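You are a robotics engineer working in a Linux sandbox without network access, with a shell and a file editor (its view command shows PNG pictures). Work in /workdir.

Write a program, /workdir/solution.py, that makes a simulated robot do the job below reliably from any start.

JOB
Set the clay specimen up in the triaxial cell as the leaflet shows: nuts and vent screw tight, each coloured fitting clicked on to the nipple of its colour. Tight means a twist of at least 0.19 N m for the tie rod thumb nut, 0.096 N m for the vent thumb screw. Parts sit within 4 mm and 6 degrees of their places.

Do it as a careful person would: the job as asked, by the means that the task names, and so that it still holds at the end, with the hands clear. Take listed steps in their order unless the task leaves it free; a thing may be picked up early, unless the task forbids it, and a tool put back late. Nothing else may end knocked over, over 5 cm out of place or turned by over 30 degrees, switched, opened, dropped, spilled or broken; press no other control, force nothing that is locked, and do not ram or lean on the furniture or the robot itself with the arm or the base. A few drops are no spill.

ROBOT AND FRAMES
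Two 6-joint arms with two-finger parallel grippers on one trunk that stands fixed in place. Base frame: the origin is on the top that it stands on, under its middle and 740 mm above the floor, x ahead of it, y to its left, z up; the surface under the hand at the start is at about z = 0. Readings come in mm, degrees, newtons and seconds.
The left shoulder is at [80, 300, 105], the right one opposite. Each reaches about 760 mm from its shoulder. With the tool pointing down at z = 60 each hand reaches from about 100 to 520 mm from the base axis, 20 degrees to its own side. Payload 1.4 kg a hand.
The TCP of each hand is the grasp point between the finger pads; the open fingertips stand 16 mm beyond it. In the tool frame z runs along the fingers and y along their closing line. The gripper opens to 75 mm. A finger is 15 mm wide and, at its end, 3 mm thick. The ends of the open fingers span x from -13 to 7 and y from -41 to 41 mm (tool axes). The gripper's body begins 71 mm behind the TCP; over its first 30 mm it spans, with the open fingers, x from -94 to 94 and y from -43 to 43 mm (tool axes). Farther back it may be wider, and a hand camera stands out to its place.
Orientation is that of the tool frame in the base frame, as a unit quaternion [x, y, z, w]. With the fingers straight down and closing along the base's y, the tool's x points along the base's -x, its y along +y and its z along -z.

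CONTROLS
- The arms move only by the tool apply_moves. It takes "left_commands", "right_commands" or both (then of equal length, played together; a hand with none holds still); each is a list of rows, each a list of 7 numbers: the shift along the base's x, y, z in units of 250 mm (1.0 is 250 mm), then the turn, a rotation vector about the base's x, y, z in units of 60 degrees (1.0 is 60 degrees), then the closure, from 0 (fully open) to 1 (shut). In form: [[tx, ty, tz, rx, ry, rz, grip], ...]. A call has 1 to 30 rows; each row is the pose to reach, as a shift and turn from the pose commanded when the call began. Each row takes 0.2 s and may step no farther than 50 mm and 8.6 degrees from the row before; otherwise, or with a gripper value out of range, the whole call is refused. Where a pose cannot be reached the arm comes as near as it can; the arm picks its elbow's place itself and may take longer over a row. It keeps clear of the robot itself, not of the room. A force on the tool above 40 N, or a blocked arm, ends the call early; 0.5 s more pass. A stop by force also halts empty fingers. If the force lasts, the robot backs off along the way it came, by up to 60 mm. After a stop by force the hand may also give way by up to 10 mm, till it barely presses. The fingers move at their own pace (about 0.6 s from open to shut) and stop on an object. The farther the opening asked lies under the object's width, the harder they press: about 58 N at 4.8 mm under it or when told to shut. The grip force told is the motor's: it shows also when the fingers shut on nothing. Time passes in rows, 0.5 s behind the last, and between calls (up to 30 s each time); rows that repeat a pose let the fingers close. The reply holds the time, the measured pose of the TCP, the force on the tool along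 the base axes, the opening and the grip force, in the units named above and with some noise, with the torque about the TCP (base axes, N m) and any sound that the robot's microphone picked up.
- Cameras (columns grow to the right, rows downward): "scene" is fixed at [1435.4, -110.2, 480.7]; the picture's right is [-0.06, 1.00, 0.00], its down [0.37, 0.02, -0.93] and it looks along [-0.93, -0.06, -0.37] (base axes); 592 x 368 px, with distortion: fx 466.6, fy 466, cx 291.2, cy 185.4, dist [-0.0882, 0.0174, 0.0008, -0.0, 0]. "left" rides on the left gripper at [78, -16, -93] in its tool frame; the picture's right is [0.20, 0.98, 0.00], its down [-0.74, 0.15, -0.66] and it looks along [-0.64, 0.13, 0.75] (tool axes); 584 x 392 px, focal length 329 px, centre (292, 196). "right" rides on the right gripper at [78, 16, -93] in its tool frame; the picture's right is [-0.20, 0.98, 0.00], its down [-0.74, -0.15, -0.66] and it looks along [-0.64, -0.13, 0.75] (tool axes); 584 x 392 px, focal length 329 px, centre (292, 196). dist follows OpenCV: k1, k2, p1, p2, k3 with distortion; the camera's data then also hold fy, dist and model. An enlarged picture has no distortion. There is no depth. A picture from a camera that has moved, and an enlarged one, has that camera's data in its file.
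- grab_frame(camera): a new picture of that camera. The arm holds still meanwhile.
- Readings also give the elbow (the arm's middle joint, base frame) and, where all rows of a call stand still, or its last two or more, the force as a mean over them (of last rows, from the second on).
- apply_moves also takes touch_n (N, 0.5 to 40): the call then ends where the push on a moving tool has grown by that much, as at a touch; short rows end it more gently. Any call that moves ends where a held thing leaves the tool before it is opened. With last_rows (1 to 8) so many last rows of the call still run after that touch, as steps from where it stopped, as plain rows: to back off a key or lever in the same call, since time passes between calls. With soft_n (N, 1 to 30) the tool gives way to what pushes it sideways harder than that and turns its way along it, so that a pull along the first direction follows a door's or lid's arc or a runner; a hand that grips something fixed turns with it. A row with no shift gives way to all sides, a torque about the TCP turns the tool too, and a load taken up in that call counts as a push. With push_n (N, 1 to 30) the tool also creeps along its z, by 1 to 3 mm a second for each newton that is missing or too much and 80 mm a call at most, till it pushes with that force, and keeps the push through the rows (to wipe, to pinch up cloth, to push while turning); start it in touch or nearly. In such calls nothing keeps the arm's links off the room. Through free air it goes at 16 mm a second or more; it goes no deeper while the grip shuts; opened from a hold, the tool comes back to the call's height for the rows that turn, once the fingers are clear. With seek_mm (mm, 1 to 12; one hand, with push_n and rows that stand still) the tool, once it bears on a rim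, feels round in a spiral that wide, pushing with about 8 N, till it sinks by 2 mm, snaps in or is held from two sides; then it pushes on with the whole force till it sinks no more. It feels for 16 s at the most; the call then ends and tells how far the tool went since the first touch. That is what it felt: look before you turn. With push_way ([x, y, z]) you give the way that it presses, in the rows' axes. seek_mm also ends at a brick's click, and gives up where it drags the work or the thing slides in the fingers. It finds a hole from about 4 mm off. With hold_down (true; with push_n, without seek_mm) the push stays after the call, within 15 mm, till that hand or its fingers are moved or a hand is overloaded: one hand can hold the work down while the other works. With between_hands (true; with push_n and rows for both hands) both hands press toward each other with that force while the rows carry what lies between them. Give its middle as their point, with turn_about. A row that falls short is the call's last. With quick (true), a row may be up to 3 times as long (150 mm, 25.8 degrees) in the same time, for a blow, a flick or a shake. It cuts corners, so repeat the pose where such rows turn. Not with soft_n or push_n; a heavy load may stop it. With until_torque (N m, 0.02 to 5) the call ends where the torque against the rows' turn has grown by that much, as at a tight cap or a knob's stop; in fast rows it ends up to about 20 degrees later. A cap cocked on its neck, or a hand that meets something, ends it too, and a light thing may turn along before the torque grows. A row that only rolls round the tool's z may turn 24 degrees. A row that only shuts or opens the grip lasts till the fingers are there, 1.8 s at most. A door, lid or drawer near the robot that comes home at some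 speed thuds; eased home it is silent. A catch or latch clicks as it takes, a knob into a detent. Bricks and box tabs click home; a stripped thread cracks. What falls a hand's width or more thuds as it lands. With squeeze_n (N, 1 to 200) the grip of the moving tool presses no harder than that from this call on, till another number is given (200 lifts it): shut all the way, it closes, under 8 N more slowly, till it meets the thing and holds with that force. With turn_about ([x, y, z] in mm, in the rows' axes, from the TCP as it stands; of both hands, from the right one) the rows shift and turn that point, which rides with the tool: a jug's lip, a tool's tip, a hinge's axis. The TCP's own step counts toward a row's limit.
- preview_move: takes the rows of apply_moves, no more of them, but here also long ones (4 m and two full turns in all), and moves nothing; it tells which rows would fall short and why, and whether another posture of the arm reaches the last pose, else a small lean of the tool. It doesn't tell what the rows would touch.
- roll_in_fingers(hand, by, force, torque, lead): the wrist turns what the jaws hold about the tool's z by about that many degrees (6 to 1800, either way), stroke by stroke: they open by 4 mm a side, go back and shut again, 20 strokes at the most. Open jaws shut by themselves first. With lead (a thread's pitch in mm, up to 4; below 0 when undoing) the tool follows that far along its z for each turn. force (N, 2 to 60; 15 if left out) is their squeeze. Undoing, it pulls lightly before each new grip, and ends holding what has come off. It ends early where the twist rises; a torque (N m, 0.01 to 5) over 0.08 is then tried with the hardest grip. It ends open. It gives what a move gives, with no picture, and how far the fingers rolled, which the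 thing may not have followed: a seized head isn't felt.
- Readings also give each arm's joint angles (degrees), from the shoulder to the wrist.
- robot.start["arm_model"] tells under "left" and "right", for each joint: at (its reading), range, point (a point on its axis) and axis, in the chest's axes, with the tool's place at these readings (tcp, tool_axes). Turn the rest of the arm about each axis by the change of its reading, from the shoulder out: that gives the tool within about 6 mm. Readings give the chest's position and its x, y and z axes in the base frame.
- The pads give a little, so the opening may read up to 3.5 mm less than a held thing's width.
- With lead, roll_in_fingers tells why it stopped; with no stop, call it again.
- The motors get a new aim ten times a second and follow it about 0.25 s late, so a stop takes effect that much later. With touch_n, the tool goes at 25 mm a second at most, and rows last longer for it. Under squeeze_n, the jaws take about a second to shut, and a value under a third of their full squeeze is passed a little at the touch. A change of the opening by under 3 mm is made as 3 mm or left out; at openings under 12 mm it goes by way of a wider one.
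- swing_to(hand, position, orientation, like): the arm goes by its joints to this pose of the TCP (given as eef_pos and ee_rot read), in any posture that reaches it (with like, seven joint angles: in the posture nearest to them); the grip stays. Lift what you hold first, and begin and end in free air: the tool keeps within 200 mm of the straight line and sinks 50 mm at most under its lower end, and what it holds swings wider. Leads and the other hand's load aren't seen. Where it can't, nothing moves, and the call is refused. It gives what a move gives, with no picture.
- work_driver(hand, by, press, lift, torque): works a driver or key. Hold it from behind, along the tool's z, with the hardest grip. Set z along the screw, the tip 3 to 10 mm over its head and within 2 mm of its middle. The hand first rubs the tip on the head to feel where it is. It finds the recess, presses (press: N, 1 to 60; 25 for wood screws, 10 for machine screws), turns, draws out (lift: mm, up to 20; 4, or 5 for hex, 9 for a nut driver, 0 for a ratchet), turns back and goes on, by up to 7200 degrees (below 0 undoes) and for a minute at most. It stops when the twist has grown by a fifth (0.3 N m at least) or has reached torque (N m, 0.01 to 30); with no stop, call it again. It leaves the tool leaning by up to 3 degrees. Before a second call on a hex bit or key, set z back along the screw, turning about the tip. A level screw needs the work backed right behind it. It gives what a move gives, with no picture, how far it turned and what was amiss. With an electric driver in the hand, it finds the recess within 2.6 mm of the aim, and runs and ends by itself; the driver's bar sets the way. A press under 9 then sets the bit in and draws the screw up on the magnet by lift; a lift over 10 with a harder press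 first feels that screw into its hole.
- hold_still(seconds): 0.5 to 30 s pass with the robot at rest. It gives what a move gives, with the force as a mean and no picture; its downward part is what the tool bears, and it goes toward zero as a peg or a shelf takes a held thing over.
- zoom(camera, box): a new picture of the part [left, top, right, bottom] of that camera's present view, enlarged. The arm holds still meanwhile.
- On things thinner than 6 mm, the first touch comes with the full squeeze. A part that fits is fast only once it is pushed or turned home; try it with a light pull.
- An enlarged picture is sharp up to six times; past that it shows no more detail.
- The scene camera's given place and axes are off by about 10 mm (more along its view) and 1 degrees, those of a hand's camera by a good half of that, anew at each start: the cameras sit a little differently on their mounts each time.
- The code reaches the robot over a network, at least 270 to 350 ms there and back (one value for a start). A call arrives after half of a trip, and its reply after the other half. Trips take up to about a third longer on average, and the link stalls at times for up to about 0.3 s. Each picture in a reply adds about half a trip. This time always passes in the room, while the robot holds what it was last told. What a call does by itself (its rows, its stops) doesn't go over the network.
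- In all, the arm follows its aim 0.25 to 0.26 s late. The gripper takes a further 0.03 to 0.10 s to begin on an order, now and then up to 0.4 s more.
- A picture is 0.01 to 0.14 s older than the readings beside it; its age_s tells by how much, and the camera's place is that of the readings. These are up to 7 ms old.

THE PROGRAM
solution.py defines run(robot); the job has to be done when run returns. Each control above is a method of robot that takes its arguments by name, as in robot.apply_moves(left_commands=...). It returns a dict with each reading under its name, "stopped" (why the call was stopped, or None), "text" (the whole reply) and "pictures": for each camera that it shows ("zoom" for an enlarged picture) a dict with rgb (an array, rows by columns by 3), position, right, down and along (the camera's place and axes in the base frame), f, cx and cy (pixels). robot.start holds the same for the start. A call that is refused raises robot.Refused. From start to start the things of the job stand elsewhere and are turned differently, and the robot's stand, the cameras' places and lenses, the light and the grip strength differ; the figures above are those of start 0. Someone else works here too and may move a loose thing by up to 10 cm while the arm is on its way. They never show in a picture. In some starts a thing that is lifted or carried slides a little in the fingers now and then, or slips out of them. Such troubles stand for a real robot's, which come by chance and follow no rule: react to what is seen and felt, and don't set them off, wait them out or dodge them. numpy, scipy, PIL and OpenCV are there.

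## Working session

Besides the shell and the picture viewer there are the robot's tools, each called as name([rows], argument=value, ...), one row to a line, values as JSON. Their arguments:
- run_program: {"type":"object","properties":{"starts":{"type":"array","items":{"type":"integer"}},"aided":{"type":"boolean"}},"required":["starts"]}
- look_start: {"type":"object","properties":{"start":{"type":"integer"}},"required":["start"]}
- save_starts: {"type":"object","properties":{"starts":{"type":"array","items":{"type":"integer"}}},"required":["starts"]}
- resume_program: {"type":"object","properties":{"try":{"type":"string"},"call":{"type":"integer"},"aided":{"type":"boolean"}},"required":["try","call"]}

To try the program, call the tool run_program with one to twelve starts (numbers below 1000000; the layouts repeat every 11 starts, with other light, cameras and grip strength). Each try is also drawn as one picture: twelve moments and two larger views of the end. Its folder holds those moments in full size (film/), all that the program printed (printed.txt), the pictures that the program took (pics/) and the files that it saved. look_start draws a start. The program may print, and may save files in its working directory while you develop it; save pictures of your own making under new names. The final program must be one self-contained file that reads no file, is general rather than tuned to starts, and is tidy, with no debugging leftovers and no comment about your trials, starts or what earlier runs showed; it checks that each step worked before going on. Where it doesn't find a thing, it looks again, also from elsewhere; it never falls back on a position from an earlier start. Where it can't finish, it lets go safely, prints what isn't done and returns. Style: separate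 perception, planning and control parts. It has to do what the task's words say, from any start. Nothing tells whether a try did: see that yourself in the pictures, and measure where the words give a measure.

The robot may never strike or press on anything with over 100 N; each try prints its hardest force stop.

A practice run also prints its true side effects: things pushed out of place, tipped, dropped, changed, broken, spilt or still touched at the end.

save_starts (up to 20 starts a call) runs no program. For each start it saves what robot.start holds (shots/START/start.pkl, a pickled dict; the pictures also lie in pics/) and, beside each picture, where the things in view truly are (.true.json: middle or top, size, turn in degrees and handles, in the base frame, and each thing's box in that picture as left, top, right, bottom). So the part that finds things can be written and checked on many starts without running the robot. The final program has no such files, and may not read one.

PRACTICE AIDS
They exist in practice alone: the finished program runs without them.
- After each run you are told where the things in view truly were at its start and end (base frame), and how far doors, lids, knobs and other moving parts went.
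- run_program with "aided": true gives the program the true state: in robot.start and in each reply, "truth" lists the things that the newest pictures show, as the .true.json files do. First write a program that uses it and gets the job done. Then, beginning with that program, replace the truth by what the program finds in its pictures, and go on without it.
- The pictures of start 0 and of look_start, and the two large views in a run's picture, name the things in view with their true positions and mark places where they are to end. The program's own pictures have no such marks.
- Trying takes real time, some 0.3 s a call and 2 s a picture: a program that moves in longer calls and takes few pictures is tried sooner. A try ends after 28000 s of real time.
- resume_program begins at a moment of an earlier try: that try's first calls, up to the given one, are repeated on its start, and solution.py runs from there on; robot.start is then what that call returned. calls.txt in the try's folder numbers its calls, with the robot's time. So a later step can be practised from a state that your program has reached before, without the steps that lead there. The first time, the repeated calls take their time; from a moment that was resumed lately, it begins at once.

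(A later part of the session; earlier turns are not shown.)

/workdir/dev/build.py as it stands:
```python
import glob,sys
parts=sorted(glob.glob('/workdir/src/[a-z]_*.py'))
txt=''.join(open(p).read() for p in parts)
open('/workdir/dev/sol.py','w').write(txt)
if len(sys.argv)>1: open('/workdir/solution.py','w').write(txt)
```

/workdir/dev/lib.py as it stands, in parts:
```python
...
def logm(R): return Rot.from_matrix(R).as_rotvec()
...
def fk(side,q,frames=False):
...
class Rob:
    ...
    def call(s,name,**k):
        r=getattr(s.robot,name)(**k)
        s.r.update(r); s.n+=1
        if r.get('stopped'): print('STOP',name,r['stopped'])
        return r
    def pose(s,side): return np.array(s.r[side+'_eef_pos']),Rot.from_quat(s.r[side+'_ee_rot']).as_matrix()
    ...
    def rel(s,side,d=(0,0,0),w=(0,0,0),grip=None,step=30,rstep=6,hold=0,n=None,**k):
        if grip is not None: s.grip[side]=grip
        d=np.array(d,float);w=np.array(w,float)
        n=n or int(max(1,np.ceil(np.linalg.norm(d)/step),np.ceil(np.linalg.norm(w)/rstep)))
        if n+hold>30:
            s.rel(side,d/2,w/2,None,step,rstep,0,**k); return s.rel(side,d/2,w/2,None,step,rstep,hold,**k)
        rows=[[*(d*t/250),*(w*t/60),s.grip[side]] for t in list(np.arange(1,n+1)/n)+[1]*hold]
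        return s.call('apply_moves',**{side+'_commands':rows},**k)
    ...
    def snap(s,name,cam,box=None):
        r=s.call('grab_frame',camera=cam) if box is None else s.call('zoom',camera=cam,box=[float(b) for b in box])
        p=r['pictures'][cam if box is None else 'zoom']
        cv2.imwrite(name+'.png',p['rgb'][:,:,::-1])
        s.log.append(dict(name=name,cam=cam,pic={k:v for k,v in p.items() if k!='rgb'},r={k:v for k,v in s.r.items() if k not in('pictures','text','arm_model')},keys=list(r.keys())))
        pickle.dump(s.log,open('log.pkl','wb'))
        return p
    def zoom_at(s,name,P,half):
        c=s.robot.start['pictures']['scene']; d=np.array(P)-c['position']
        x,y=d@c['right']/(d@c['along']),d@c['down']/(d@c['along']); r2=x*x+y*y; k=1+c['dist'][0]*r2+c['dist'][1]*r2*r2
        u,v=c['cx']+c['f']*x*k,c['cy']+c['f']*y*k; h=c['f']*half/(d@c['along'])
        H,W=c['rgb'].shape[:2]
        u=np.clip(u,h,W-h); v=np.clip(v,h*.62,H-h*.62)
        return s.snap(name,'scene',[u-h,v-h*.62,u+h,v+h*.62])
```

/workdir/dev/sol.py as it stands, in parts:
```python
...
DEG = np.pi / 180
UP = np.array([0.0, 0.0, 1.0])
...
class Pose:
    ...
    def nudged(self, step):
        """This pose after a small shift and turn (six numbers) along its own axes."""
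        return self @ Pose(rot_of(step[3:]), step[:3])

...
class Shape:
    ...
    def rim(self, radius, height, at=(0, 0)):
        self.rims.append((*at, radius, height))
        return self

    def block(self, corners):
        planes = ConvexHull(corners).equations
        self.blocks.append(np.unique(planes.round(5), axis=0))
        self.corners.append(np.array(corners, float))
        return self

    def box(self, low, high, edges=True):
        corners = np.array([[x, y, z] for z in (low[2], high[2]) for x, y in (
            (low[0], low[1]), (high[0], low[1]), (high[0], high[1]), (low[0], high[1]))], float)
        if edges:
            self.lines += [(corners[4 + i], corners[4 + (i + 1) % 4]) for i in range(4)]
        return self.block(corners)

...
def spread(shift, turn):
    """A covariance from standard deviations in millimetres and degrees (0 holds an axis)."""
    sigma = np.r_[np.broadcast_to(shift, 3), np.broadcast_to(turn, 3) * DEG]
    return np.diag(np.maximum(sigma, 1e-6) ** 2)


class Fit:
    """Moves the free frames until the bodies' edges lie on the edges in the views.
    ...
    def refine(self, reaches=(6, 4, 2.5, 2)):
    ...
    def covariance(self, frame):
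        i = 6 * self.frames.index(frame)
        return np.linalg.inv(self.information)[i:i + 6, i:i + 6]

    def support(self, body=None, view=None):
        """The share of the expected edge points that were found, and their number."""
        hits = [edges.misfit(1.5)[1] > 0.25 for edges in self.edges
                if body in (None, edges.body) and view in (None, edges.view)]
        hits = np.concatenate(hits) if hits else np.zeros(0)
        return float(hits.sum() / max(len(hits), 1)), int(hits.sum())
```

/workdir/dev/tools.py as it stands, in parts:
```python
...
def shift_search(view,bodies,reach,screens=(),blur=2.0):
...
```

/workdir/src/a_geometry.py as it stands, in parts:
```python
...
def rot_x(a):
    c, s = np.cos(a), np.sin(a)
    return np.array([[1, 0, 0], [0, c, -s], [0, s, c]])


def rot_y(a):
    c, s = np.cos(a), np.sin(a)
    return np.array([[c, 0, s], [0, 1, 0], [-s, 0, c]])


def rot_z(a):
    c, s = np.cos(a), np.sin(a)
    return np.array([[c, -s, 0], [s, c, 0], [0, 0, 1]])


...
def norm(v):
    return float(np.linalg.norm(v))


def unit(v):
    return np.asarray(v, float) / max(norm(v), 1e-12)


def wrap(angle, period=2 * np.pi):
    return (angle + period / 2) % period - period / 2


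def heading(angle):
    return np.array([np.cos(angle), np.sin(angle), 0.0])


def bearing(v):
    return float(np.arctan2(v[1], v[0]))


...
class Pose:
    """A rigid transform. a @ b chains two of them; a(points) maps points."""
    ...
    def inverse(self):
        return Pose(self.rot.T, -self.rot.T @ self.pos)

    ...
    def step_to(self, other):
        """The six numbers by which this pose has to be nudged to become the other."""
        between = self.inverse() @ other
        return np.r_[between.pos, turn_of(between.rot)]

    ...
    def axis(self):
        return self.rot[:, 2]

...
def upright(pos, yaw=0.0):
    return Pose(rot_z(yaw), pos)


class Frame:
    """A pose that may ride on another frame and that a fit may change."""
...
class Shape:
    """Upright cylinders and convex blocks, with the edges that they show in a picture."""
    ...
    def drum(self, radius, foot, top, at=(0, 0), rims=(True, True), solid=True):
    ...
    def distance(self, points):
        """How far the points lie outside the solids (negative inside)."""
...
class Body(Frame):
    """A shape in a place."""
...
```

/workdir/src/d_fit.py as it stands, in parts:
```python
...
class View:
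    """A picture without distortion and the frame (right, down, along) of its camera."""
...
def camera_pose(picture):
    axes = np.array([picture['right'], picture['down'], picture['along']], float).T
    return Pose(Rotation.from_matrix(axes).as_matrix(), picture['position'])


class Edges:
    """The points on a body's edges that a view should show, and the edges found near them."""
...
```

View /workdir/v/a.png

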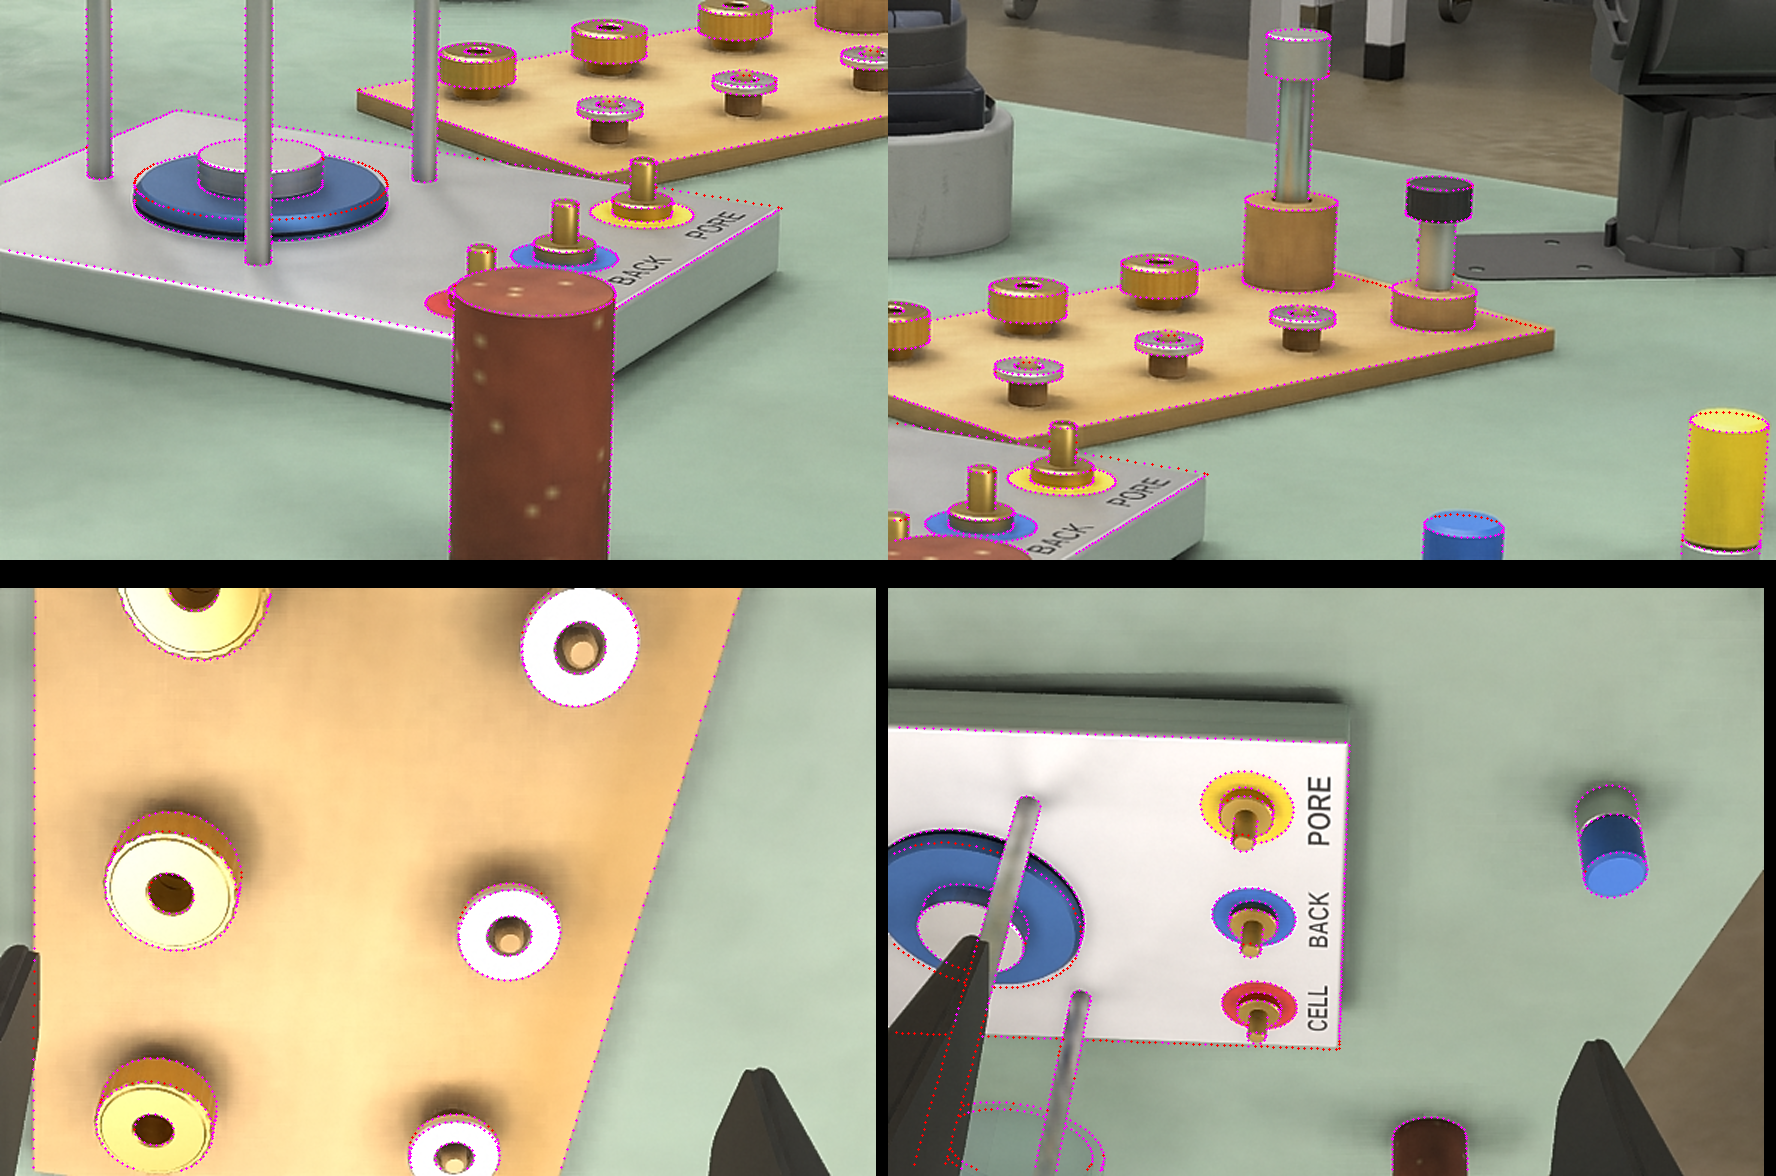

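```bash
cd /workdir/src; cat > b_parts.py <<'E'


# =====================================================================================
# The parts. Each has its origin at the middle of its foot and z along its axis.
# =====================================================================================
PLATE_TOP, SPIGOT_TOP, PEDESTAL_TOP, ROD_TOP = 22.0, 29.0, 38.0, 198.0
RODS = [58.0 * heading(a * DEG)[:2] for a in (90, 210, 330)]
NIPPLES = {'yellow': (52.0, -102.0), 'blue': (0.0, -102.0), 'red': (-52.0, -102.0)}
NIPPLE_FOOT, NIPPLE_TOP = 26.5, 39.5
VENT_HOLE = (0.0, -33.0)
HEAD_THICK, BOSS_TOP = 13.0, 35.0
CHAMBER_HEIGHT, CHAMBER_WALL = 142.0, 42.0
FITTING_HEIGHT = {'yellow': 50.0, 'blue': 34.0, 'red': 34.0}


def base_shape():
    """The cell's base, with its origin under the pedestal and the nipples towards -y."""
    shape = Shape().box((-79.7, -135.0, 0), (79.7, 79.7, PLATE_TOP))
    for at in RODS:
        shape.drum(3.85, PLATE_TOP, ROD_TOP - 0.3, at, rims=(True, False))
    shape.drum(38.2, PLATE_TOP, SPIGOT_TOP - 2, rims=(True, False))
    shape.drum(18.8, SPIGOT_TOP, PEDESTAL_TOP - 0.3)
    for at in NIPPLES.values():
        shape.rim(15.1, PLATE_TOP, at).drum(8.9, PLATE_TOP, NIPPLE_FOOT - 0.2, at)
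        shape.drum(3.8, NIPPLE_FOOT, NIPPLE_TOP - 1.2, at, rims=(False, True))
    return shape


def head_shape():
    shape = Shape().drum(69.8, 0.2, HEAD_THICK - 0.2).drum(14.9, HEAD_THICK, BOSS_TOP - 0.3)
    shape.rim(6.1, BOSS_TOP).rim(3.1, HEAD_THICK, VENT_HOLE)
    for at in RODS:
        shape.rim(4.45, HEAD_THICK, at)
    return shape


def fitting_shape(colour):
    return Shape().drum(10.4, 0.2, 14.5).drum(10.3, 14.5, FITTING_HEIGHT[colour] - 1.2, rims=(False, True))


def chamber_shape():
    shape = Shape().drum(45.0, 0, CHAMBER_HEIGHT, solid=False)
    return shape.rim(39.0, 0).rim(39.0, CHAMBER_HEIGHT)


def tray_shape():
    """The board that carries the washers, nuts, ram and vent screw, with its origin amid the nuts."""
    shape = Shape().box((-88.0, -100.0, 0), (150.0, 30.0, 8.0))
    return shape.drum(16.0, 8, 38, (120, 0)).drum(14.0, 8, 19.7, (120, -70))


SHAPES = {
    'base': base_shape(),
    'head': head_shape(),
    'chamber': chamber_shape(),
    'disc': Shape().drum(18.9, 0.1, 7.9),
    'specimen': Shape().drum(18.9, 0.2, 75.8),
    'pad': Shape().drum(18.9, 0.2, 13.5).drum(10.7, 13.5, 15.8, rims=(False, True)),
    'washer': Shape().drum(10.8, 0.1, 2.9).rim(4.7, 3.0),
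    'nut': Shape().drum(13.15, 6.1, 15.5).rim(4.4, 16.0),
    'ram': Shape().drum(6.0, 0, 76.0, rims=(False, False)).drum(11.0, 76.0, 89.8),
    'vent screw': Shape().drum(6.0, 8.0, 34.0, rims=(False, False)).drum(10.85, 34.0, 44.8),
    'rest': Shape().box((-100, -30, 0), (100, 30, 8)),
    'tray': tray_shape(),
    **{colour: fitting_shape(colour) for colour in NIPPLES},
}
E
cat > e_kin.py <<'E'


# =====================================================================================
# The arms' kinematics (joint angles in degrees, without the unused third reading)
# =====================================================================================
SIDE_SIGN = {'left': -1, 'right': 1}
JOINT_LOW = np.array([-148.0, -88, 2, -88, 2, -118])
JOINT_HIGH = np.array([173.0, 118, 175, 88, 178, 118])
POINTING_DOWN = np.diag([-1.0, 1, -1])
UPPER_ARM, FOREARM, WRIST_DROP = 264.0, np.array([245.0, 0, 60]), 74.0
WRIST_TO_TCP = np.array([-44.0, 0, -166.25])


def arm_root(side):
    return np.array([60.0, -300.0 * SIDE_SIGN[side], 105.0])


def arm_chain(side, joints):
    """The tool's pose, and a point on and the direction of each joint's axis."""
    sign, q = SIDE_SIGN[side], np.asarray(joints) * DEG
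    r1 = rot_z(sign * q[0])
    r2 = r1 @ rot_y(q[1])
    r3 = r2 @ rot_y(q[2] - np.pi / 2)
    r4 = r3 @ rot_y(q[3] - np.pi / 2)
    r5 = r4 @ rot_x(-sign * (q[4] - np.pi / 2))
    r6 = r5 @ rot_z(-sign * q[5])
    shoulder = arm_root(side) + 20 * r1[:, 0]
    elbow = shoulder + UPPER_ARM * r2[:, 2]
    bend = elbow + r3 @ FOREARM
    wrist = bend - WRIST_DROP * r4[:, 2]
    points = np.array([arm_root(side), shoulder, elbow, bend, wrist, wrist])
    axes = np.array([sign * UP, r1[:, 1], r1[:, 1], r1[:, 1], -sign * r4[:, 0], -sign * r5[:, 2]])
    return Pose(r6 @ POINTING_DOWN, wrist + r6 @ WRIST_TO_TCP), points, axes


def tool_pose(side, joints):
    return arm_chain(side, joints)[0]


def solve_joints(side, pose):
    """The joint angles, elbow up, for a pose of the tool; None where it is too far."""
    sign, r6 = SIDE_SIGN[side], pose.rot @ POINTING_DOWN
    wrist = pose.pos - r6 @ WRIST_TO_TCP - arm_root(side)
    swing = bearing(wrist)
    rest = rot_z(-swing) @ r6
    pitch = np.arctan2(rest[0, 2], rest[2, 2])
    out = np.hypot(wrist[0], wrist[1]) - 20 + WRIST_DROP * np.sin(pitch)
    up = wrist[2] + WRIST_DROP * np.cos(pitch)
    fore = norm(FOREARM)
    cosine = (out ** 2 + up ** 2 - UPPER_ARM ** 2 - fore ** 2) / (2 * UPPER_ARM * fore)
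    if abs(cosine) > 1:
        return None
    fold = np.arccos(cosine)
    q2 = np.arctan2(out, up) - np.arctan2(fore * np.sin(fold), UPPER_ARM + fore * cosine)
    q3 = fold + np.arctan2(FOREARM[2], FOREARM[0])
    return np.array([sign * swing, q2, q3, wrap(pitch + np.pi - q2 - q3),
                     np.pi / 2 + sign * np.arcsin(np.clip(rest[1, 2], -1, 1)),
                     -sign * np.arctan2(rest[1, 0], rest[1, 1])]) / DEG


def joint_room(joints):
    """How many degrees the joints are from their nearest stop or from a straight elbow."""
    if joints is None:
        return -90.0
    return float(min((joints - JOINT_LOW).min(), (JOINT_HIGH - joints).min(), joints[2] - 14))


def aim(azimuth, tilt):
    """The tool turned `tilt` degrees from straight down towards `azimuth`, closing line level.

    The camera is on the side away from the azimuth; a negative tilt brings it on top.
    """
    return rot_z(azimuth * DEG) @ rot_y(-tilt * DEG) @ POINTING_DOWN


def camera_mount(side):
    """The hand camera's nominal pose in the tool's frame."""
    s = SIDE_SIGN[side]
    along = unit([-0.6428, -0.1315 * s, 0.7547])
    right = unit([-0.2004 * s, 0.9797, 0])
    return Pose(np.c_[right, np.cross(along, right), along], (78.0, 16.0 * s, -93.0))
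E
cd ../dev; python3 build.py; python3 - <<'E'
from tools import *
acc={'left':[],'right':[]}
for s in range(11):
    d=pickle.load(open(f'../shots/{s}/start.pkl','rb'))
    for side in acc:
        T=Pose(Rotation.from_quat(d[side+'_ee_rot']).as_matrix(),d[side+'_eef_pos'])
        acc[side].append(camera_mount(side).step_to(T.inverse()@camera_pose(d['pictures'][side]))/[1,1,1,DEG,DEG,DEG])
    print(s,[(d['pictures'][c]['f'],d['pictures'][c]['rgb'].shape) for c in d['pictures']])
for s in acc: print(np.mean(acc[s],0),np.std(acc[s],0))
E
cat > world10.py <<'E'
from tools import *
NAMES={'triaxial cell base':'base','cell head':'head','porous disc':'disc','loading pad':'pad','triaxial specimen':'specimen','cell chamber':'chamber','cell line coupler':'red','back line coupler':'blue','pore pressure sensor':'yellow','tie rod thumb nut':'nut','tie rod washer':'washer','loading ram':'ram','vent thumb screw':'vent screw','disc rest':'rest'}
def world_from_truth(T):
    B=[]
    for t in T:
        if t['name'] not in NAMES: continue
        n=NAMES[t['name']]; p=upright([*t['centre'][:2],t['foot_top_z'][0]],t['yaw']*DEG)
        if n=='base': p=p@Pose(None,(0,27.5,0))
        if n=='washer': p.pos[2]=17.3
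        B.append(Body(n,SHAPES[n],p))
    nuts=[b for b in B if b.name=='nut']
    if len(nuts)==3: B.append(Body('tray',SHAPES['tray'],upright([*np.mean([b.local.pos[:2] for b in nuts],0),0],nuts[0].local.yaw)))
    ds=[b for b in B if b.name in('disc','pad')]
    if len(ds)==3 and not any(b.name=='rest' for b in B): B.append(Body('rest',SHAPES['rest'],upright([*np.mean([b.local.pos[:2] for b in ds],0),0],ds[0].local.yaw)))
    return B
def world10(): return world_from_truth(pickle.load(open('/workdir/runs/007_start10/truth.pkl','rb')))
E
cat > gen_poses.py <<'E'
from world10 import *
rng=np.random.default_rng(0)
B=world10()
obs=[b for b in B if b.name!='chamber']+[Body('c',Shape().drum(45,0,142),[b for b in B if b.name=='chamber'][0].local),
  Body('l',Shape().box((-210,-97,0),(210,97,265)),upright((466,-519,0),124*DEG)),Body('p',Shape().drum(50,0,900),Pose())]
G=np.array([[x,y,z] for x in(-90,-40,10) for y in(-65,0,65) for z in(-60,)]+[[x,y,z] for x in(-40,10) for y in(-50,0,50) for z in(-30,)]+[[0,y,10] for y in(-40,0,40)]+[[x,y,z] for x in(-87,-44,0) for y in(-43,0,43) for z in (-85,-120)]+[[95,0,-104],[95,30,-104],[95,-30,-104],[80,0,-85],[40,0,-104]],float)
def clear(side,q):
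    T,P,A=arm_chain(side,q); pts=T(G)
    L=np.vstack([np.linspace(P[i],P[i+1],5) for i in (1,2,3)])
    d=min(pts[:,2].min(),L[:,2].min()-40)
    for b in obs:
        bi=b.pose.inverse(); d=min(d,b.shape.distance(bi(pts)).min(),b.shape.distance(bi(L)).min()-40)
    return d
def nvis(side,T):
    v=View(dict(rgb=np.zeros((230,584,3),np.uint8),f=329,cx=292,cy=196),Frame(T@camera_mount(side)))
    return sum(len(Edges(v,b,[],5)) for b in B if b.name in('base','head','tray','rest','specimen','nut','washer','yellow','red','blue','disc','pad'))
out={}
for side in ('left','right'):
    q=np.array([0,20,70,70,90,0.]); L=[q]
    while len(L)<46:
        pos=rng.uniform((150,-50,60),(560,300,330)) if side=='left' else rng.uniform((200,-380,60),(700,60,330))
        az=bearing(pos-arm_root(side))/DEG+rng.uniform(-90,90)
        T=Pose(aim(az,rng.uniform(-30,50)),pos); q2=solve_joints(side,T)
        if joint_room(q2)<4 or q2[2]<30 or clear(side,q2)<35 or nvis(side,T)<280: continue
        if min(clear(side,q+(q2-q)*t) for t in np.linspace(0.08,1,14))<30: continue
        q=q2; L.append(q)
    out[side]=np.array(L); print(side,out[side].min(0),out[side].max(0))
pickle.dump(out,open('poses.pkl','wb'))
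E
time python3 gen_poses.py
cat >> lib.py <<'E'
def jmove(b,side,q2,hold=0,**k):
    while True:
        q=b.q(side); p0,Rn=fk(side,q)
        n=1
        while True:
            P=[fk(side,q+(q2-q)*t) for t in np.linspace(0,1,n+1)]
            if all(np.linalg.norm(a[0]-c[0])<35 and np.linalg.norm(logm(a[1]@c[1].T))<7*D for a,c in zip(P,P[1:])): break
            n+=1
        rows=[[*((p-p0)/250),*(logm(R@Rn.T)/D/60),b.grip[side]] for p,R in P[1:]]
        last=len(rows)<=20
        r=b.call('apply_moves',**{side+'_commands':rows[:20]+(rows[-1:]*hold if last else [])},**k)
        if last or r['stopped']: return r
E
cat > ../solution.py <<'E'
import sys; sys.path.insert(0,'/workdir/dev')
from lib import *
def run(robot):
    b=Rob(robot); Q=pickle.load(open('/workdir/dev/poses.pkl','rb'))
    b.snap('s_full','scene',[0,0,592,368])
    for S in ('left','right'):
        jmove(b,S,Q[S][0])
        for g in (0,.5,.9):
            b.rel(S,grip=g,hold=3); b.snap(f'f{S}{int(g*10)}',S); b.snap(f'f{S}{int(g*10)}z',S,[150,110,410,284])
        b.rel(S,grip=0,hold=3)
        for i,q in enumerate(Q[S][1:]):
            jmove(b,S,q,hold=2)
            b.snap(f'{S}{i}',S)
            if i%5==0: b.zoom_at(f's{S}{i}',b.pose(S)[0]+b.pose(S)[1]@[-10,0,-60],150)
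        if S=='left':
            b.rel(S,(0,0,60),(0,-15,0)); jmove(b,S,np.array([0,0,70,70,90,0.]))
E
```

```text
0 [(466.6, (368, 592, 3)), (329.0, (392, 584, 3)), (329.0, (392, 584, 3))]
1 [(466.6, (368, 592, 3)), (329.0, (392, 584, 3)), (329.0, (392, 584, 3))]
2 [(466.6, (368, 592, 3)), (329.0, (392, 584, 3)), (329.0, (392, 584, 3))]
3 [(466.6, (368, 592, 3)), (329.0, (392, 584, 3)), (329.0, (392, 584, 3))]
4 [(466.6, (368, 592, 3)), (329.0, (392, 584, 3)), (329.0, (392, 584, 3))]
5 [(466.6, (368, 592, 3)), (329.0, (392, 584, 3)), (329.0, (392, 584, 3))]
6 [(456.6, (368, 592, 3)), (329.0, (392, 584, 3)), (329.0, (392, 584, 3))]
7 [(466.6, (368, 592, 3)), (329.0, (392, 584, 3)), (329.0, (392, 584, 3))]
8 [(466.6, (368, 592, 3)), (329.0, (392, 584, 3)), (329.0, (392, 584, 3))]
9 [(466.6, (368, 592, 3)), (329.0, (392, 584, 3)), (329.0, (392, 584, 3))]
10 [(466.6, (368, 592, 3)), (329.0, (392, 584, 3)), (329.0, (392, 584, 3))]
[-0.13  0.74 -0.19 -0.05  0.11 -0.14] [0.33 0.23 0.21 0.05 0.06 0.05]
[ 0.62  0.89 -0.14 -0.05 -0.14  0.05] [0.95 0.66 0.58 0.07 0.06 0.07]
Still running in the background as job /tmp/bash_jobs.1000/0137e0a10c18 (pid 1262).
```

run_program(starts=[10,21])

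```text
start 10: the program crashed; ended at 0 s after 0 calls; force stops 0; side effects: none; picture: runs/008_start10/film.png
truly, at the start (base frame, mm): triaxial cell base middle [409.0, -94.0, 99.0], turned 145.0 degrees; porous disc middle [815.0, -264.0, 20.0], turned 128.0 degrees; porous disc middle [772.0, -209.0, 20.0], turned 128.0 degrees; triaxial specimen middle [648.0, -73.0, 38.0], turned 166.0 degrees; loading pad middle [729.0, -154.0, 24.0], turned 128.0 degrees; cell chamber middle [545.0, -268.0, 71.0], turned 119.0 degrees; cell head middle [668.0, -375.0, 18.0], turned 141.0 degrees; loading ram middle [123.0, 129.0, 53.0], turned 121.0 degrees; tie rod thumb nut middle [217.0, -26.0, 16.0], turned 121.0 degrees; tie rod thumb nut middle [186.0, 25.0, 16.0], turned 121.0 degrees; tie rod thumb nut middle [155.0, 76.0, 16.0], turned 121.0 degrees; vent thumb screw middle [183.0, 166.0, 35.0], turned 121.0 degrees; cell line coupler middle [400.0, 222.0, 17.0], turned 120.0 degrees; back line coupler middle [493.0, 89.0, 17.0], turned 119.0 degrees; pore pressure sensor middle [453.0, 174.0, 25.0], turned 161.0 degrees; leaflet middle [466.0, -519.0, 133.0], turned 124.0 degrees
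truly, at the end (base frame, mm): triaxial cell base middle [409.0, -94.0, 99.0], turned 145.0 degrees; porous disc middle [815.0, -264.0, 20.0], turned 128.0 degrees; porous disc middle [772.0, -209.0, 20.0], turned 128.0 degrees; triaxial specimen middle [648.0, -73.0, 38.0], turned 166.0 degrees; loading pad middle [729.0, -154.0, 24.0], turned 128.0 degrees; cell chamber middle [545.0, -268.0, 71.0], turned 119.0 degrees; cell head middle [668.0, -375.0, 18.0], turned 141.0 degrees; loading ram middle [123.0, 129.0, 53.0], turned 121.0 degrees; tie rod thumb nut middle [217.0, -26.0, 16.0], turned 121.0 degrees; tie rod thumb nut middle [186.0, 25.0, 16.0], turned 121.0 degrees; tie rod thumb nut middle [155.0, 76.0, 16.0], turned 121.0 degrees; vent thumb screw middle [183.0, 166.0, 35.0], turned 121.0 degrees; cell line coupler middle [400.0, 222.0, 17.0], turned 120.0 degrees; back line coupler middle [493.0, 89.0, 17.0], turned 119.0 degrees; pore pressure sensor middle [453.0, 174.0, 25.0], turned 161.0 degrees; leaflet middle [466.0, -519.0, 133.0], turned 124.0 degrees
Traceback (most recent call last):
  File "solution.py", line 6, in run
    for t in robot.start['truth']: T.setdefault(t['name'],[]).append(t)
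             ~~~~~~~~~~~^^^^^^^^^
KeyError: 'truth'

start 21: the program crashed; ended at 0 s after 0 calls; force stops 0; side effects: none; picture: runs/008_start21/film.png
truly, at the start (base frame, mm): triaxial cell base middle [409.0, -94.0, 99.0], turned 145.0 degrees; porous disc middle [815.0, -264.0, 20.0], turned 128.0 degrees; porous disc middle [772.0, -209.0, 20.0], turned 128.0 degrees; triaxial specimen middle [648.0, -73.0, 38.0], turned 166.0 degrees; loading pad middle [729.0, -154.0, 24.0], turned 128.0 degrees; cell chamber middle [545.0, -268.0, 71.0], turned 119.0 degrees; cell head middle [668.0, -375.0, 18.0], turned 141.0 degrees; tie rod washer middle [277.0, 10.0, 19.0], turned 121.0 degrees; tie rod washer middle [246.0, 61.0, 19.0], turned 121.0 degrees; tie rod washer middle [215.0, 112.0, 19.0], turned 121.0 degrees; loading ram middle [123.0, 129.0, 53.0], turned 121.0 degrees; tie rod thumb nut middle [217.0, -26.0, 16.0], turned 121.0 degrees; tie rod thumb nut middle [186.0, 25.0, 16.0], turned 121.0 degrees; tie rod thumb nut middle [155.0, 76.0, 16.0], turned 121.0 degrees; vent thumb screw middle [183.0, 166.0, 35.0], turned 121.0 degrees; cell line coupler middle [400.0, 222.0, 17.0], turned 120.0 degrees
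truly, at the end (base frame, mm): triaxial cell base middle [409.0, -94.0, 99.0], turned 145.0 degrees; porous disc middle [815.0, -264.0, 20.0], turned 128.0 degrees; porous disc middle [772.0, -209.0, 20.0], turned 128.0 degrees; triaxial specimen middle [648.0, -73.0, 38.0], turned 166.0 degrees; loading pad middle [729.0, -154.0, 24.0], turned 128.0 degrees; cell chamber middle [545.0, -268.0, 71.0], turned 119.0 degrees; cell head middle [668.0, -375.0, 18.0], turned 141.0 degrees; tie rod washer middle [277.0, 10.0, 19.0], turned 121.0 degrees; tie rod washer middle [246.0, 61.0, 19.0], turned 121.0 degrees; tie rod washer middle [215.0, 112.0, 19.0], turned 121.0 degrees; loading ram middle [123.0, 129.0, 53.0], turned 121.0 degrees; tie rod thumb nut middle [217.0, -26.0, 16.0], turned 121.0 degrees; tie rod thumb nut middle [186.0, 25.0, 16.0], turned 121.0 degrees; tie rod thumb nut middle [155.0, 76.0, 16.0], turned 121.0 degrees; vent thumb screw middle [183.0, 166.0, 35.0], turned 121.0 degrees; cell line coupler middle [400.0, 222.0, 17.0], turned 120.0 degrees
Traceback (most recent call last):
  File "solution.py", line 6, in run
    for t in robot.start['truth']: T.setdefault(t['name'],[]).append(t)
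             ~~~~~~~~~~~^^^^^^^^^
KeyError: 'truth'
```

```bash
kill -- -$(cat /tmp/bash_jobs.1000/0137e0a10c18/pid); cd /workdir/dev; python3 - <<'E'
s=open('gen_poses.py').read()
s=s.replace("q=np.array([0,20,70,70,90,0.]); L=[q]","q=np.array([0 if side=='left' else 12,5,70,75,90,0.]); L=[q]; print(clear(side,q),tool_pose(side,q).pos,flush=True); tries=0")
s=s.replace("        pos=rng","        tries+=1\n        if tries>3000 and len(L)>1: L.pop(); q=L[-1]; tries=0; print('back',len(L),flush=True)\n        pos=rng")
s=s.replace("q=q2; L.append(q)","q=q2; L.append(q); tries=0")
open('gen_poses.py','w').write(s)
E
export OMP_NUM_THREADS=1; time timeout 400 python3 gen_poses.py
cat >> lib.py <<'E'
def jmove(b,side,q2,hold=0,**k):
    while True:
        q=b.q(side); p0,Rn=fk(side,q)
        n=1
        while True:
            P=[fk(side,q+(q2-q)*t) for t in np.linspace(0,1,n+1)]
            if all(np.linalg.norm(a[0]-c[0])<35 and np.linalg.norm(logm(a[1]@c[1].T))<7*D for a,c in zip(P,P[1:])): break
            n+=1
        rows=[[*((p-p0)/250),*(logm(R@Rn.T)/D/60),b.grip[side]] for p,R in P[1:]]
        last=len(rows)<=20
        r=b.call('apply_moves',**{side+'_commands':rows[:20]+(rows[-1:]*hold if last else [])},**k)
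        if last or r['stopped']: return r
E
cat > ../solution.py <<'E'
import sys; sys.path.insert(0,'/workdir/dev')
from lib import *
def run(robot):
    b=Rob(robot); Q=pickle.load(open('/workdir/dev/poses.pkl','rb'))
    b.snap('s_full','scene',[0,0,592,368])
    for S in ('left','right'):
        b.rel(S,(0,0,60),(0,-15,0))
        jmove(b,S,Q[S][0])
        for g in (0,.5,.9):
            b.rel(S,grip=g,hold=3); b.snap(f'f{S}{int(g*10)}',S); b.snap(f'f{S}{int(g*10)}z',S,[150,110,410,284])
        b.rel(S,grip=0,hold=3)
        for i,q in enumerate(Q[S][1:]):
            jmove(b,S,q,hold=2)
            b.snap(f'{S}{i}',S)
            if i%5==0: b.zoom_at(f's{S}{i}',b.pose(S)[0]+b.pose(S)[1]@[-10,0,-60],150)
        if S=='left':
            b.rel(S,(0,0,60),(0,-15,0)); jmove(b,S,np.array([0,0,70,70,90,0.]))
E
ls -la poses.pkl
```

```text
65.0 [406.15 300.   259.3 ]
left [ -17.65  -34.51   49.45   27.04   41.69 -104.32] [ 67.75  44.79 132.41  81.8  116.39  65.38]
29.960457255056326 [ 398.59 -228.03  259.3 ]
right [  0.69 -51.36  48.32  20.61  62.   -94.2 ] [ 70.66  39.39 153.52  82.67 128.97  68.02]
-rw-r--r-- 1 agent agent 4623 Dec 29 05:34 poses.pkl
real	0m5.533s
user	0m5.123s
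sys	0m0.237s
```

run_program(starts=[10,21])

```text
start 10: the program ran to its end; ended at 377 s after 227 calls; force stops 0; side effects: none; picture: runs/009_start10/film.png
truly, at the start (base frame, mm): triaxial cell base middle [409.0, -94.0, 99.0], turned 145.0 degrees; porous disc middle [815.0, -264.0, 20.0], turned 128.0 degrees; porous disc middle [772.0, -209.0, 20.0], turned 128.0 degrees; triaxial specimen middle [648.0, -73.0, 38.0], turned 166.0 degrees; loading pad middle [729.0, -154.0, 24.0], turned 128.0 degrees; cell chamber middle [545.0, -268.0, 71.0], turned 119.0 degrees; cell head middle [668.0, -375.0, 18.0], turned 141.0 degrees; loading ram middle [123.0, 129.0, 53.0], turned 121.0 degrees; tie rod thumb nut middle [217.0, -26.0, 16.0], turned 121.0 degrees; tie rod thumb nut middle [186.0, 25.0, 16.0], turned 121.0 degrees; tie rod thumb nut middle [155.0, 76.0, 16.0], turned 121.0 degrees; vent thumb screw middle [183.0, 166.0, 35.0], turned 121.0 degrees; cell line coupler middle [400.0, 222.0, 17.0], turned 120.0 degrees; back line coupler middle [493.0, 89.0, 17.0], turned 119.0 degrees; pore pressure sensor middle [453.0, 174.0, 25.0], turned 161.0 degrees; leaflet middle [466.0, -519.0, 133.0], turned 124.0 degrees
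truly, at the end (base frame, mm): triaxial cell base middle [409.0, -94.0, 99.0], turned 145.0 degrees; porous disc middle [815.0, -264.0, 20.0], turned 128.0 degrees; porous disc middle [772.0, -209.0, 20.0], turned 128.0 degrees; triaxial specimen middle [648.0, -73.0, 38.0], turned 166.0 degrees; loading pad middle [729.0, -154.0, 24.0], turned 128.0 degrees; cell chamber middle [545.0, -268.0, 71.0], turned 119.0 degrees; cell head middle [668.0, -375.0, 18.0], turned 141.0 degrees; tie rod washer middle [277.0, 10.0, 19.0], turned 121.0 degrees; tie rod washer middle [246.0, 61.0, 19.0], turned 121.0 degrees; tie rod washer middle [215.0, 112.0, 19.0], turned 121.0 degrees; loading ram middle [123.0, 129.0, 53.0], turned 121.0 degrees; tie rod thumb nut middle [217.0, -26.0, 16.0], turned 121.0 degrees; tie rod thumb nut middle [186.0, 25.0, 16.0], turned 121.0 degrees; tie rod thumb nut middle [155.0, 76.0, 16.0], turned 121.0 degrees; vent thumb screw middle [183.0, 166.0, 35.0], turned 121.0 degrees; cell line coupler middle [400.0, 222.0, 17.0], turned 120.0 degrees

start 21: the program ran to its end; ended at 367 s after 227 calls; force stops 0; side effects: none; picture: runs/009_start21/film.png
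truly, at the start (base frame, mm): triaxial cell base middle [409.0, -94.0, 99.0], turned 145.0 degrees; porous disc middle [815.0, -264.0, 20.0], turned 128.0 degrees; porous disc middle [772.0, -209.0, 20.0], turned 128.0 degrees; triaxial specimen middle [648.0, -73.0, 38.0], turned 166.0 degrees; loading pad middle [729.0, -154.0, 24.0], turned 128.0 degrees; cell chamber middle [545.0, -268.0, 71.0], turned 119.0 degrees; cell head middle [668.0, -375.0, 18.0], turned 141.0 degrees; tie rod washer middle [277.0, 10.0, 19.0], turned 121.0 degrees; tie rod washer middle [246.0, 61.0, 19.0], turned 121.0 degrees; tie rod washer middle [215.0, 112.0, 19.0], turned 121.0 degrees; loading ram middle [123.0, 129.0, 53.0], turned 121.0 degrees; tie rod thumb nut middle [217.0, -26.0, 16.0], turned 121.0 degrees; tie rod thumb nut middle [186.0, 25.0, 16.0], turned 121.0 degrees; tie rod thumb nut middle [155.0, 76.0, 16.0], turned 121.0 degrees; vent thumb screw middle [183.0, 166.0, 35.0], turned 121.0 degrees; cell line coupler middle [400.0, 222.0, 17.0], turned 120.0 degrees
truly, at the end (base frame, mm): triaxial cell base middle [409.0, -94.0, 99.0], turned 145.0 degrees; porous disc middle [815.0, -264.0, 20.0], turned 128.0 degrees; porous disc middle [772.0, -209.0, 20.0], turned 128.0 degrees; triaxial specimen middle [648.0, -73.0, 38.0], turned 166.0 degrees; loading pad middle [729.0, -154.0, 24.0], turned 128.0 degrees; cell chamber middle [545.0, -268.0, 71.0], turned 119.0 degrees; cell head middle [668.0, -375.0, 18.0], turned 141.0 degrees; tie rod washer middle [277.0, 10.0, 19.0], turned 121.0 degrees; tie rod washer middle [246.0, 61.0, 19.0], turned 121.0 degrees; tie rod washer middle [215.0, 112.0, 19.0], turned 121.0 degrees; loading ram middle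 [123.0, 129.0, 53.0], turned 121.0 degrees; tie rod thumb nut middle [217.0, -26.0, 16.0], turned 121.0 degrees; tie rod thumb nut middle [186.0, 25.0, 16.0], turned 121.0 degrees; tie rod thumb nut middle [155.0, 76.0, 16.0], turned 121.0 degrees; vent thumb screw middle [183.0, 166.0, 35.0], turned 121.0 degrees; cell line coupler middle [400.0, 222.0, 17.0], turned 120.0 degrees
```

```bash
ls /workdir/runs
```

```text
002_start10
003_start10
004_start10
005_start10
006_start10
007_start10
008_start10
008_start21
009_start10
009_start21
```

```bash
cd /workdir
cd dev; export OMP_NUM_THREADS=1; cat > cal1.py <<'E'
from world10 import *
import sys,os
def load(d):
    L=pickle.load(open(d+'/log.pkl','rb'))
    for l in L: l['pic']['rgb']=cv2.imread(f"{d}/{l['name']}.png")[:,:,::-1].copy()
    return {l['name']:l for l in L}
def fingers(w=75):
    s=Shape()
    for k in(-1,1):
        s.block([[x,k*(w/2+y),z] for x,y,z in [(-8,0,12),(6,0,12),(-8,4,12),(6,4,12),(-90,0,-60),(16,0,-60),(-90,20,-60),(16,32,-60)]])
    return s.box((-90,-45,-90),(2,45,-58),edges=False)
if __name__=='__main__':
  st=sys.argv[1]
  L=load(f'/workdir/runs/009_start{st}'); B=world10()
  for b in B:
    if b.name=='base': b.local=upright((409,-94.2,0),144.62*DEG)@Pose(None,(0,27.5,0))
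  out=[];ims=[]
  for side in('left','right'):
    for i in range(45):
        l=L[f'{side}{i}']; c0=camera_pose(l['pic']); v=View(l['pic'],Frame(c0))
        v.screens=[Body('f',fingers(),camera_mount(side).inverse(),v.frame)]
        s,sc=shift_search(v,B,60,blur=2.5)
        v.frame.local=v.frame.local.nudged([0,0,0,s[1]/v.focal,-s[0]/v.focal,0])
        f=Fit([(v,B)],{v.frame:spread(15,3)}).refine((20,20,16,16,12,12,8,8,6,6,4,3,2))
        m=camera_mount(side).inverse()
        e=(c0@m).step_to(v.frame.local@m)/[1,1,1,DEG,DEG,DEG]
        q=np.delete(l['r'][side+'_joint angles'],2)
        out.append(dict(side=side,i=i,q=q,read=(c0.rot,c0.pos),true=(v.frame.local.rot,v.frame.local.pos),cov=f.covariance(v.frame),sup=f.support()))
        if i<14: print(side,i,q,e,np.round(f.support(),2))
  pickle.dump(out,open(f'cal{st}.pkl','wb'))
E
(python3 cal1.py 21 >/dev/null &  python3 cal1.py 10; wait)
```

```text
left 0 [ 27.9  38.6  65.5  78.8  55.1 -95.6] [10.8   5.37 -4.02  0.46 -0.2   2.21] [  0.87 866.  ]
left 1 [29.2 34.9 64.4 71.2 97.5 38.6] [ 6.98  7.   -1.22 -1.33  0.42  3.02] [  0.9 338. ]
left 2 [-17.4 -19.4 118.2  68.3  51.4 -69.8] [ 5.44  3.06 -0.67  0.42 -0.59  2.55] [  0.94 908.  ]
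left 3 [ 33.   43.7  51.4  61.  104.2  29.2] [ 4.07  0.67  1.85 -7.74  2.12 -1.03] [  0.6 153. ]
left 4 [40.   6.2 74.4 50.6 88.7 -1.3] [12.62  7.41 -0.54 -0.29  1.08  3.49] [  0.96 492.  ]
left 5 [ 10.9 -30.9 126.3  75.8  51.9 -75.9] [ 7.93  5.25 -1.25  0.3  -0.21  2.66] [  0.91 991.  ]
left 6 [ 56.1 -26.4 115.2  45.7  68.2 -19.6] [-14.24  16.13  -9.68   2.47   6.19   0.07] [  0.65 373.  ]
left 7 [ 40.7   8.9  94.7  61.1 106.1  45.3] [ 8.79  7.21 -0.65 -1.12  0.33  3.66] [  0.99 437.  ]
left 8 [29.7 -5.4 83.4 74.7 98.9 16. ] [ 9.68  5.34 -1.29 -0.45  0.62  3.61] [  0.97 484.  ]
left 9 [ 27.9   9.   90.9  63.6  70.4 -49.6] [ 8.79  4.76 -1.96  0.4   0.51  2.87] [   0.95 1000.  ]
left 10 [ -8.6   1.9  97.3  68.   52.  -68.9] [ 5.75  3.98 -1.47  0.51 -0.4   2.59] [  0.94 864.  ]
left 11 [ 30.1  -5.3  92.   74.1  79.9 -26.3] [ 9.39  6.11 -1.73  0.08  0.63  2.98] [   0.96 1019.  ]
left 12 [47.3  9.2 74.7 78.2 96.6 20. ] [ 9.28  8.67 -0.72 -0.74  0.81  3.31] [  0.97 708.  ]
left 13 [ 42.2  -2.2 112.1  69.2  85.8 -80.3] [ 8.89  4.65 -1.93  0.82  0.19  3.03] [  0.9 509. ]
right 0 [ 53.2  24.4  48.3  82.5 122.4  49.1] [  9.72  19.14 -17.57  -2.47  -4.51   2.95] [  0.91 551.  ]
right 1 [55.1  5.  93.  72.9 89.9 -2.6] [-6.65 16.22 -0.59  2.76 -5.29  0.1 ] [  0.92 948.  ]
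right 2 [ 63.  -23.  109.4  60.  128.7  43.5] [  4.81  19.98 -18.97  -2.18  -4.7    3.63] [  0.93 636.  ]
right 3 [ 52.6  38.9  54.   72.7 115.4  57.3] [ -1.28   9.61 -12.75  -1.03  -5.98  -1.52] [  0.32 301.  ]
right 4 [ 58.4  -3.3 106.2  51.2  88.4  -2.2] [-8.28 16.36 -2.4   2.53 -5.18 -0.09] [  0.89 733.  ]
right 5 [ 42.  -28.6 115.1  81.5 114.9  64.2] [ 4.29  2.66  6.9  -8.72 -4.94 -1.97] [  0.48 378.  ]
right 6 [ 24.7   6.7  67.8  71.  103.9  18.2] [  3.43   9.38 -15.99  -0.12  -5.66   1.34] [  0.97 497.  ]
right 7 [18.7 -1.1 78.5 63.1 86.6 -4. ] [ -0.8    7.71 -14.3    2.23  -5.22  -0.37] [  0.94 412.  ]
right 8 [ 62.6 -31.5 125.9  40.5 104.1  13.8] [ 11.34   7.36 -11.23  -3.43  -7.75  -3.15] [  0.55 330.  ]
right 9 [ 25.2 -29.  126.5  54.7 106.1  27.8] [  5.02   8.36 -12.48  -1.41  -5.69   1.59] [  0.9 836. ]
right 10 [ 21.4 -42.4 136.9  55.3  92.4   4.5] [  1.69   7.17 -10.23   1.15  -5.9    0.4 ] [  0.87 796.  ]
right 11 [ 70.7 -16.  112.3  59.6 125.7  52.7] [ 17.69   9.86 -21.44  -6.29  -5.03  -0.11] [  0.57 627.  ]
right 12 [  4.8 -42.2 138.5  48.3  80.  -14. ] [  2.12   0.46 -12.01   3.35  -4.83  -1.04] [  0.79 799.  ]
right 13 [ 24.9 -14.8 109.8  65.   84.1 -14.7] [ 0.01  6.27 -6.18  3.57 -4.71 -0.48] [   0.9 1044. ]
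```

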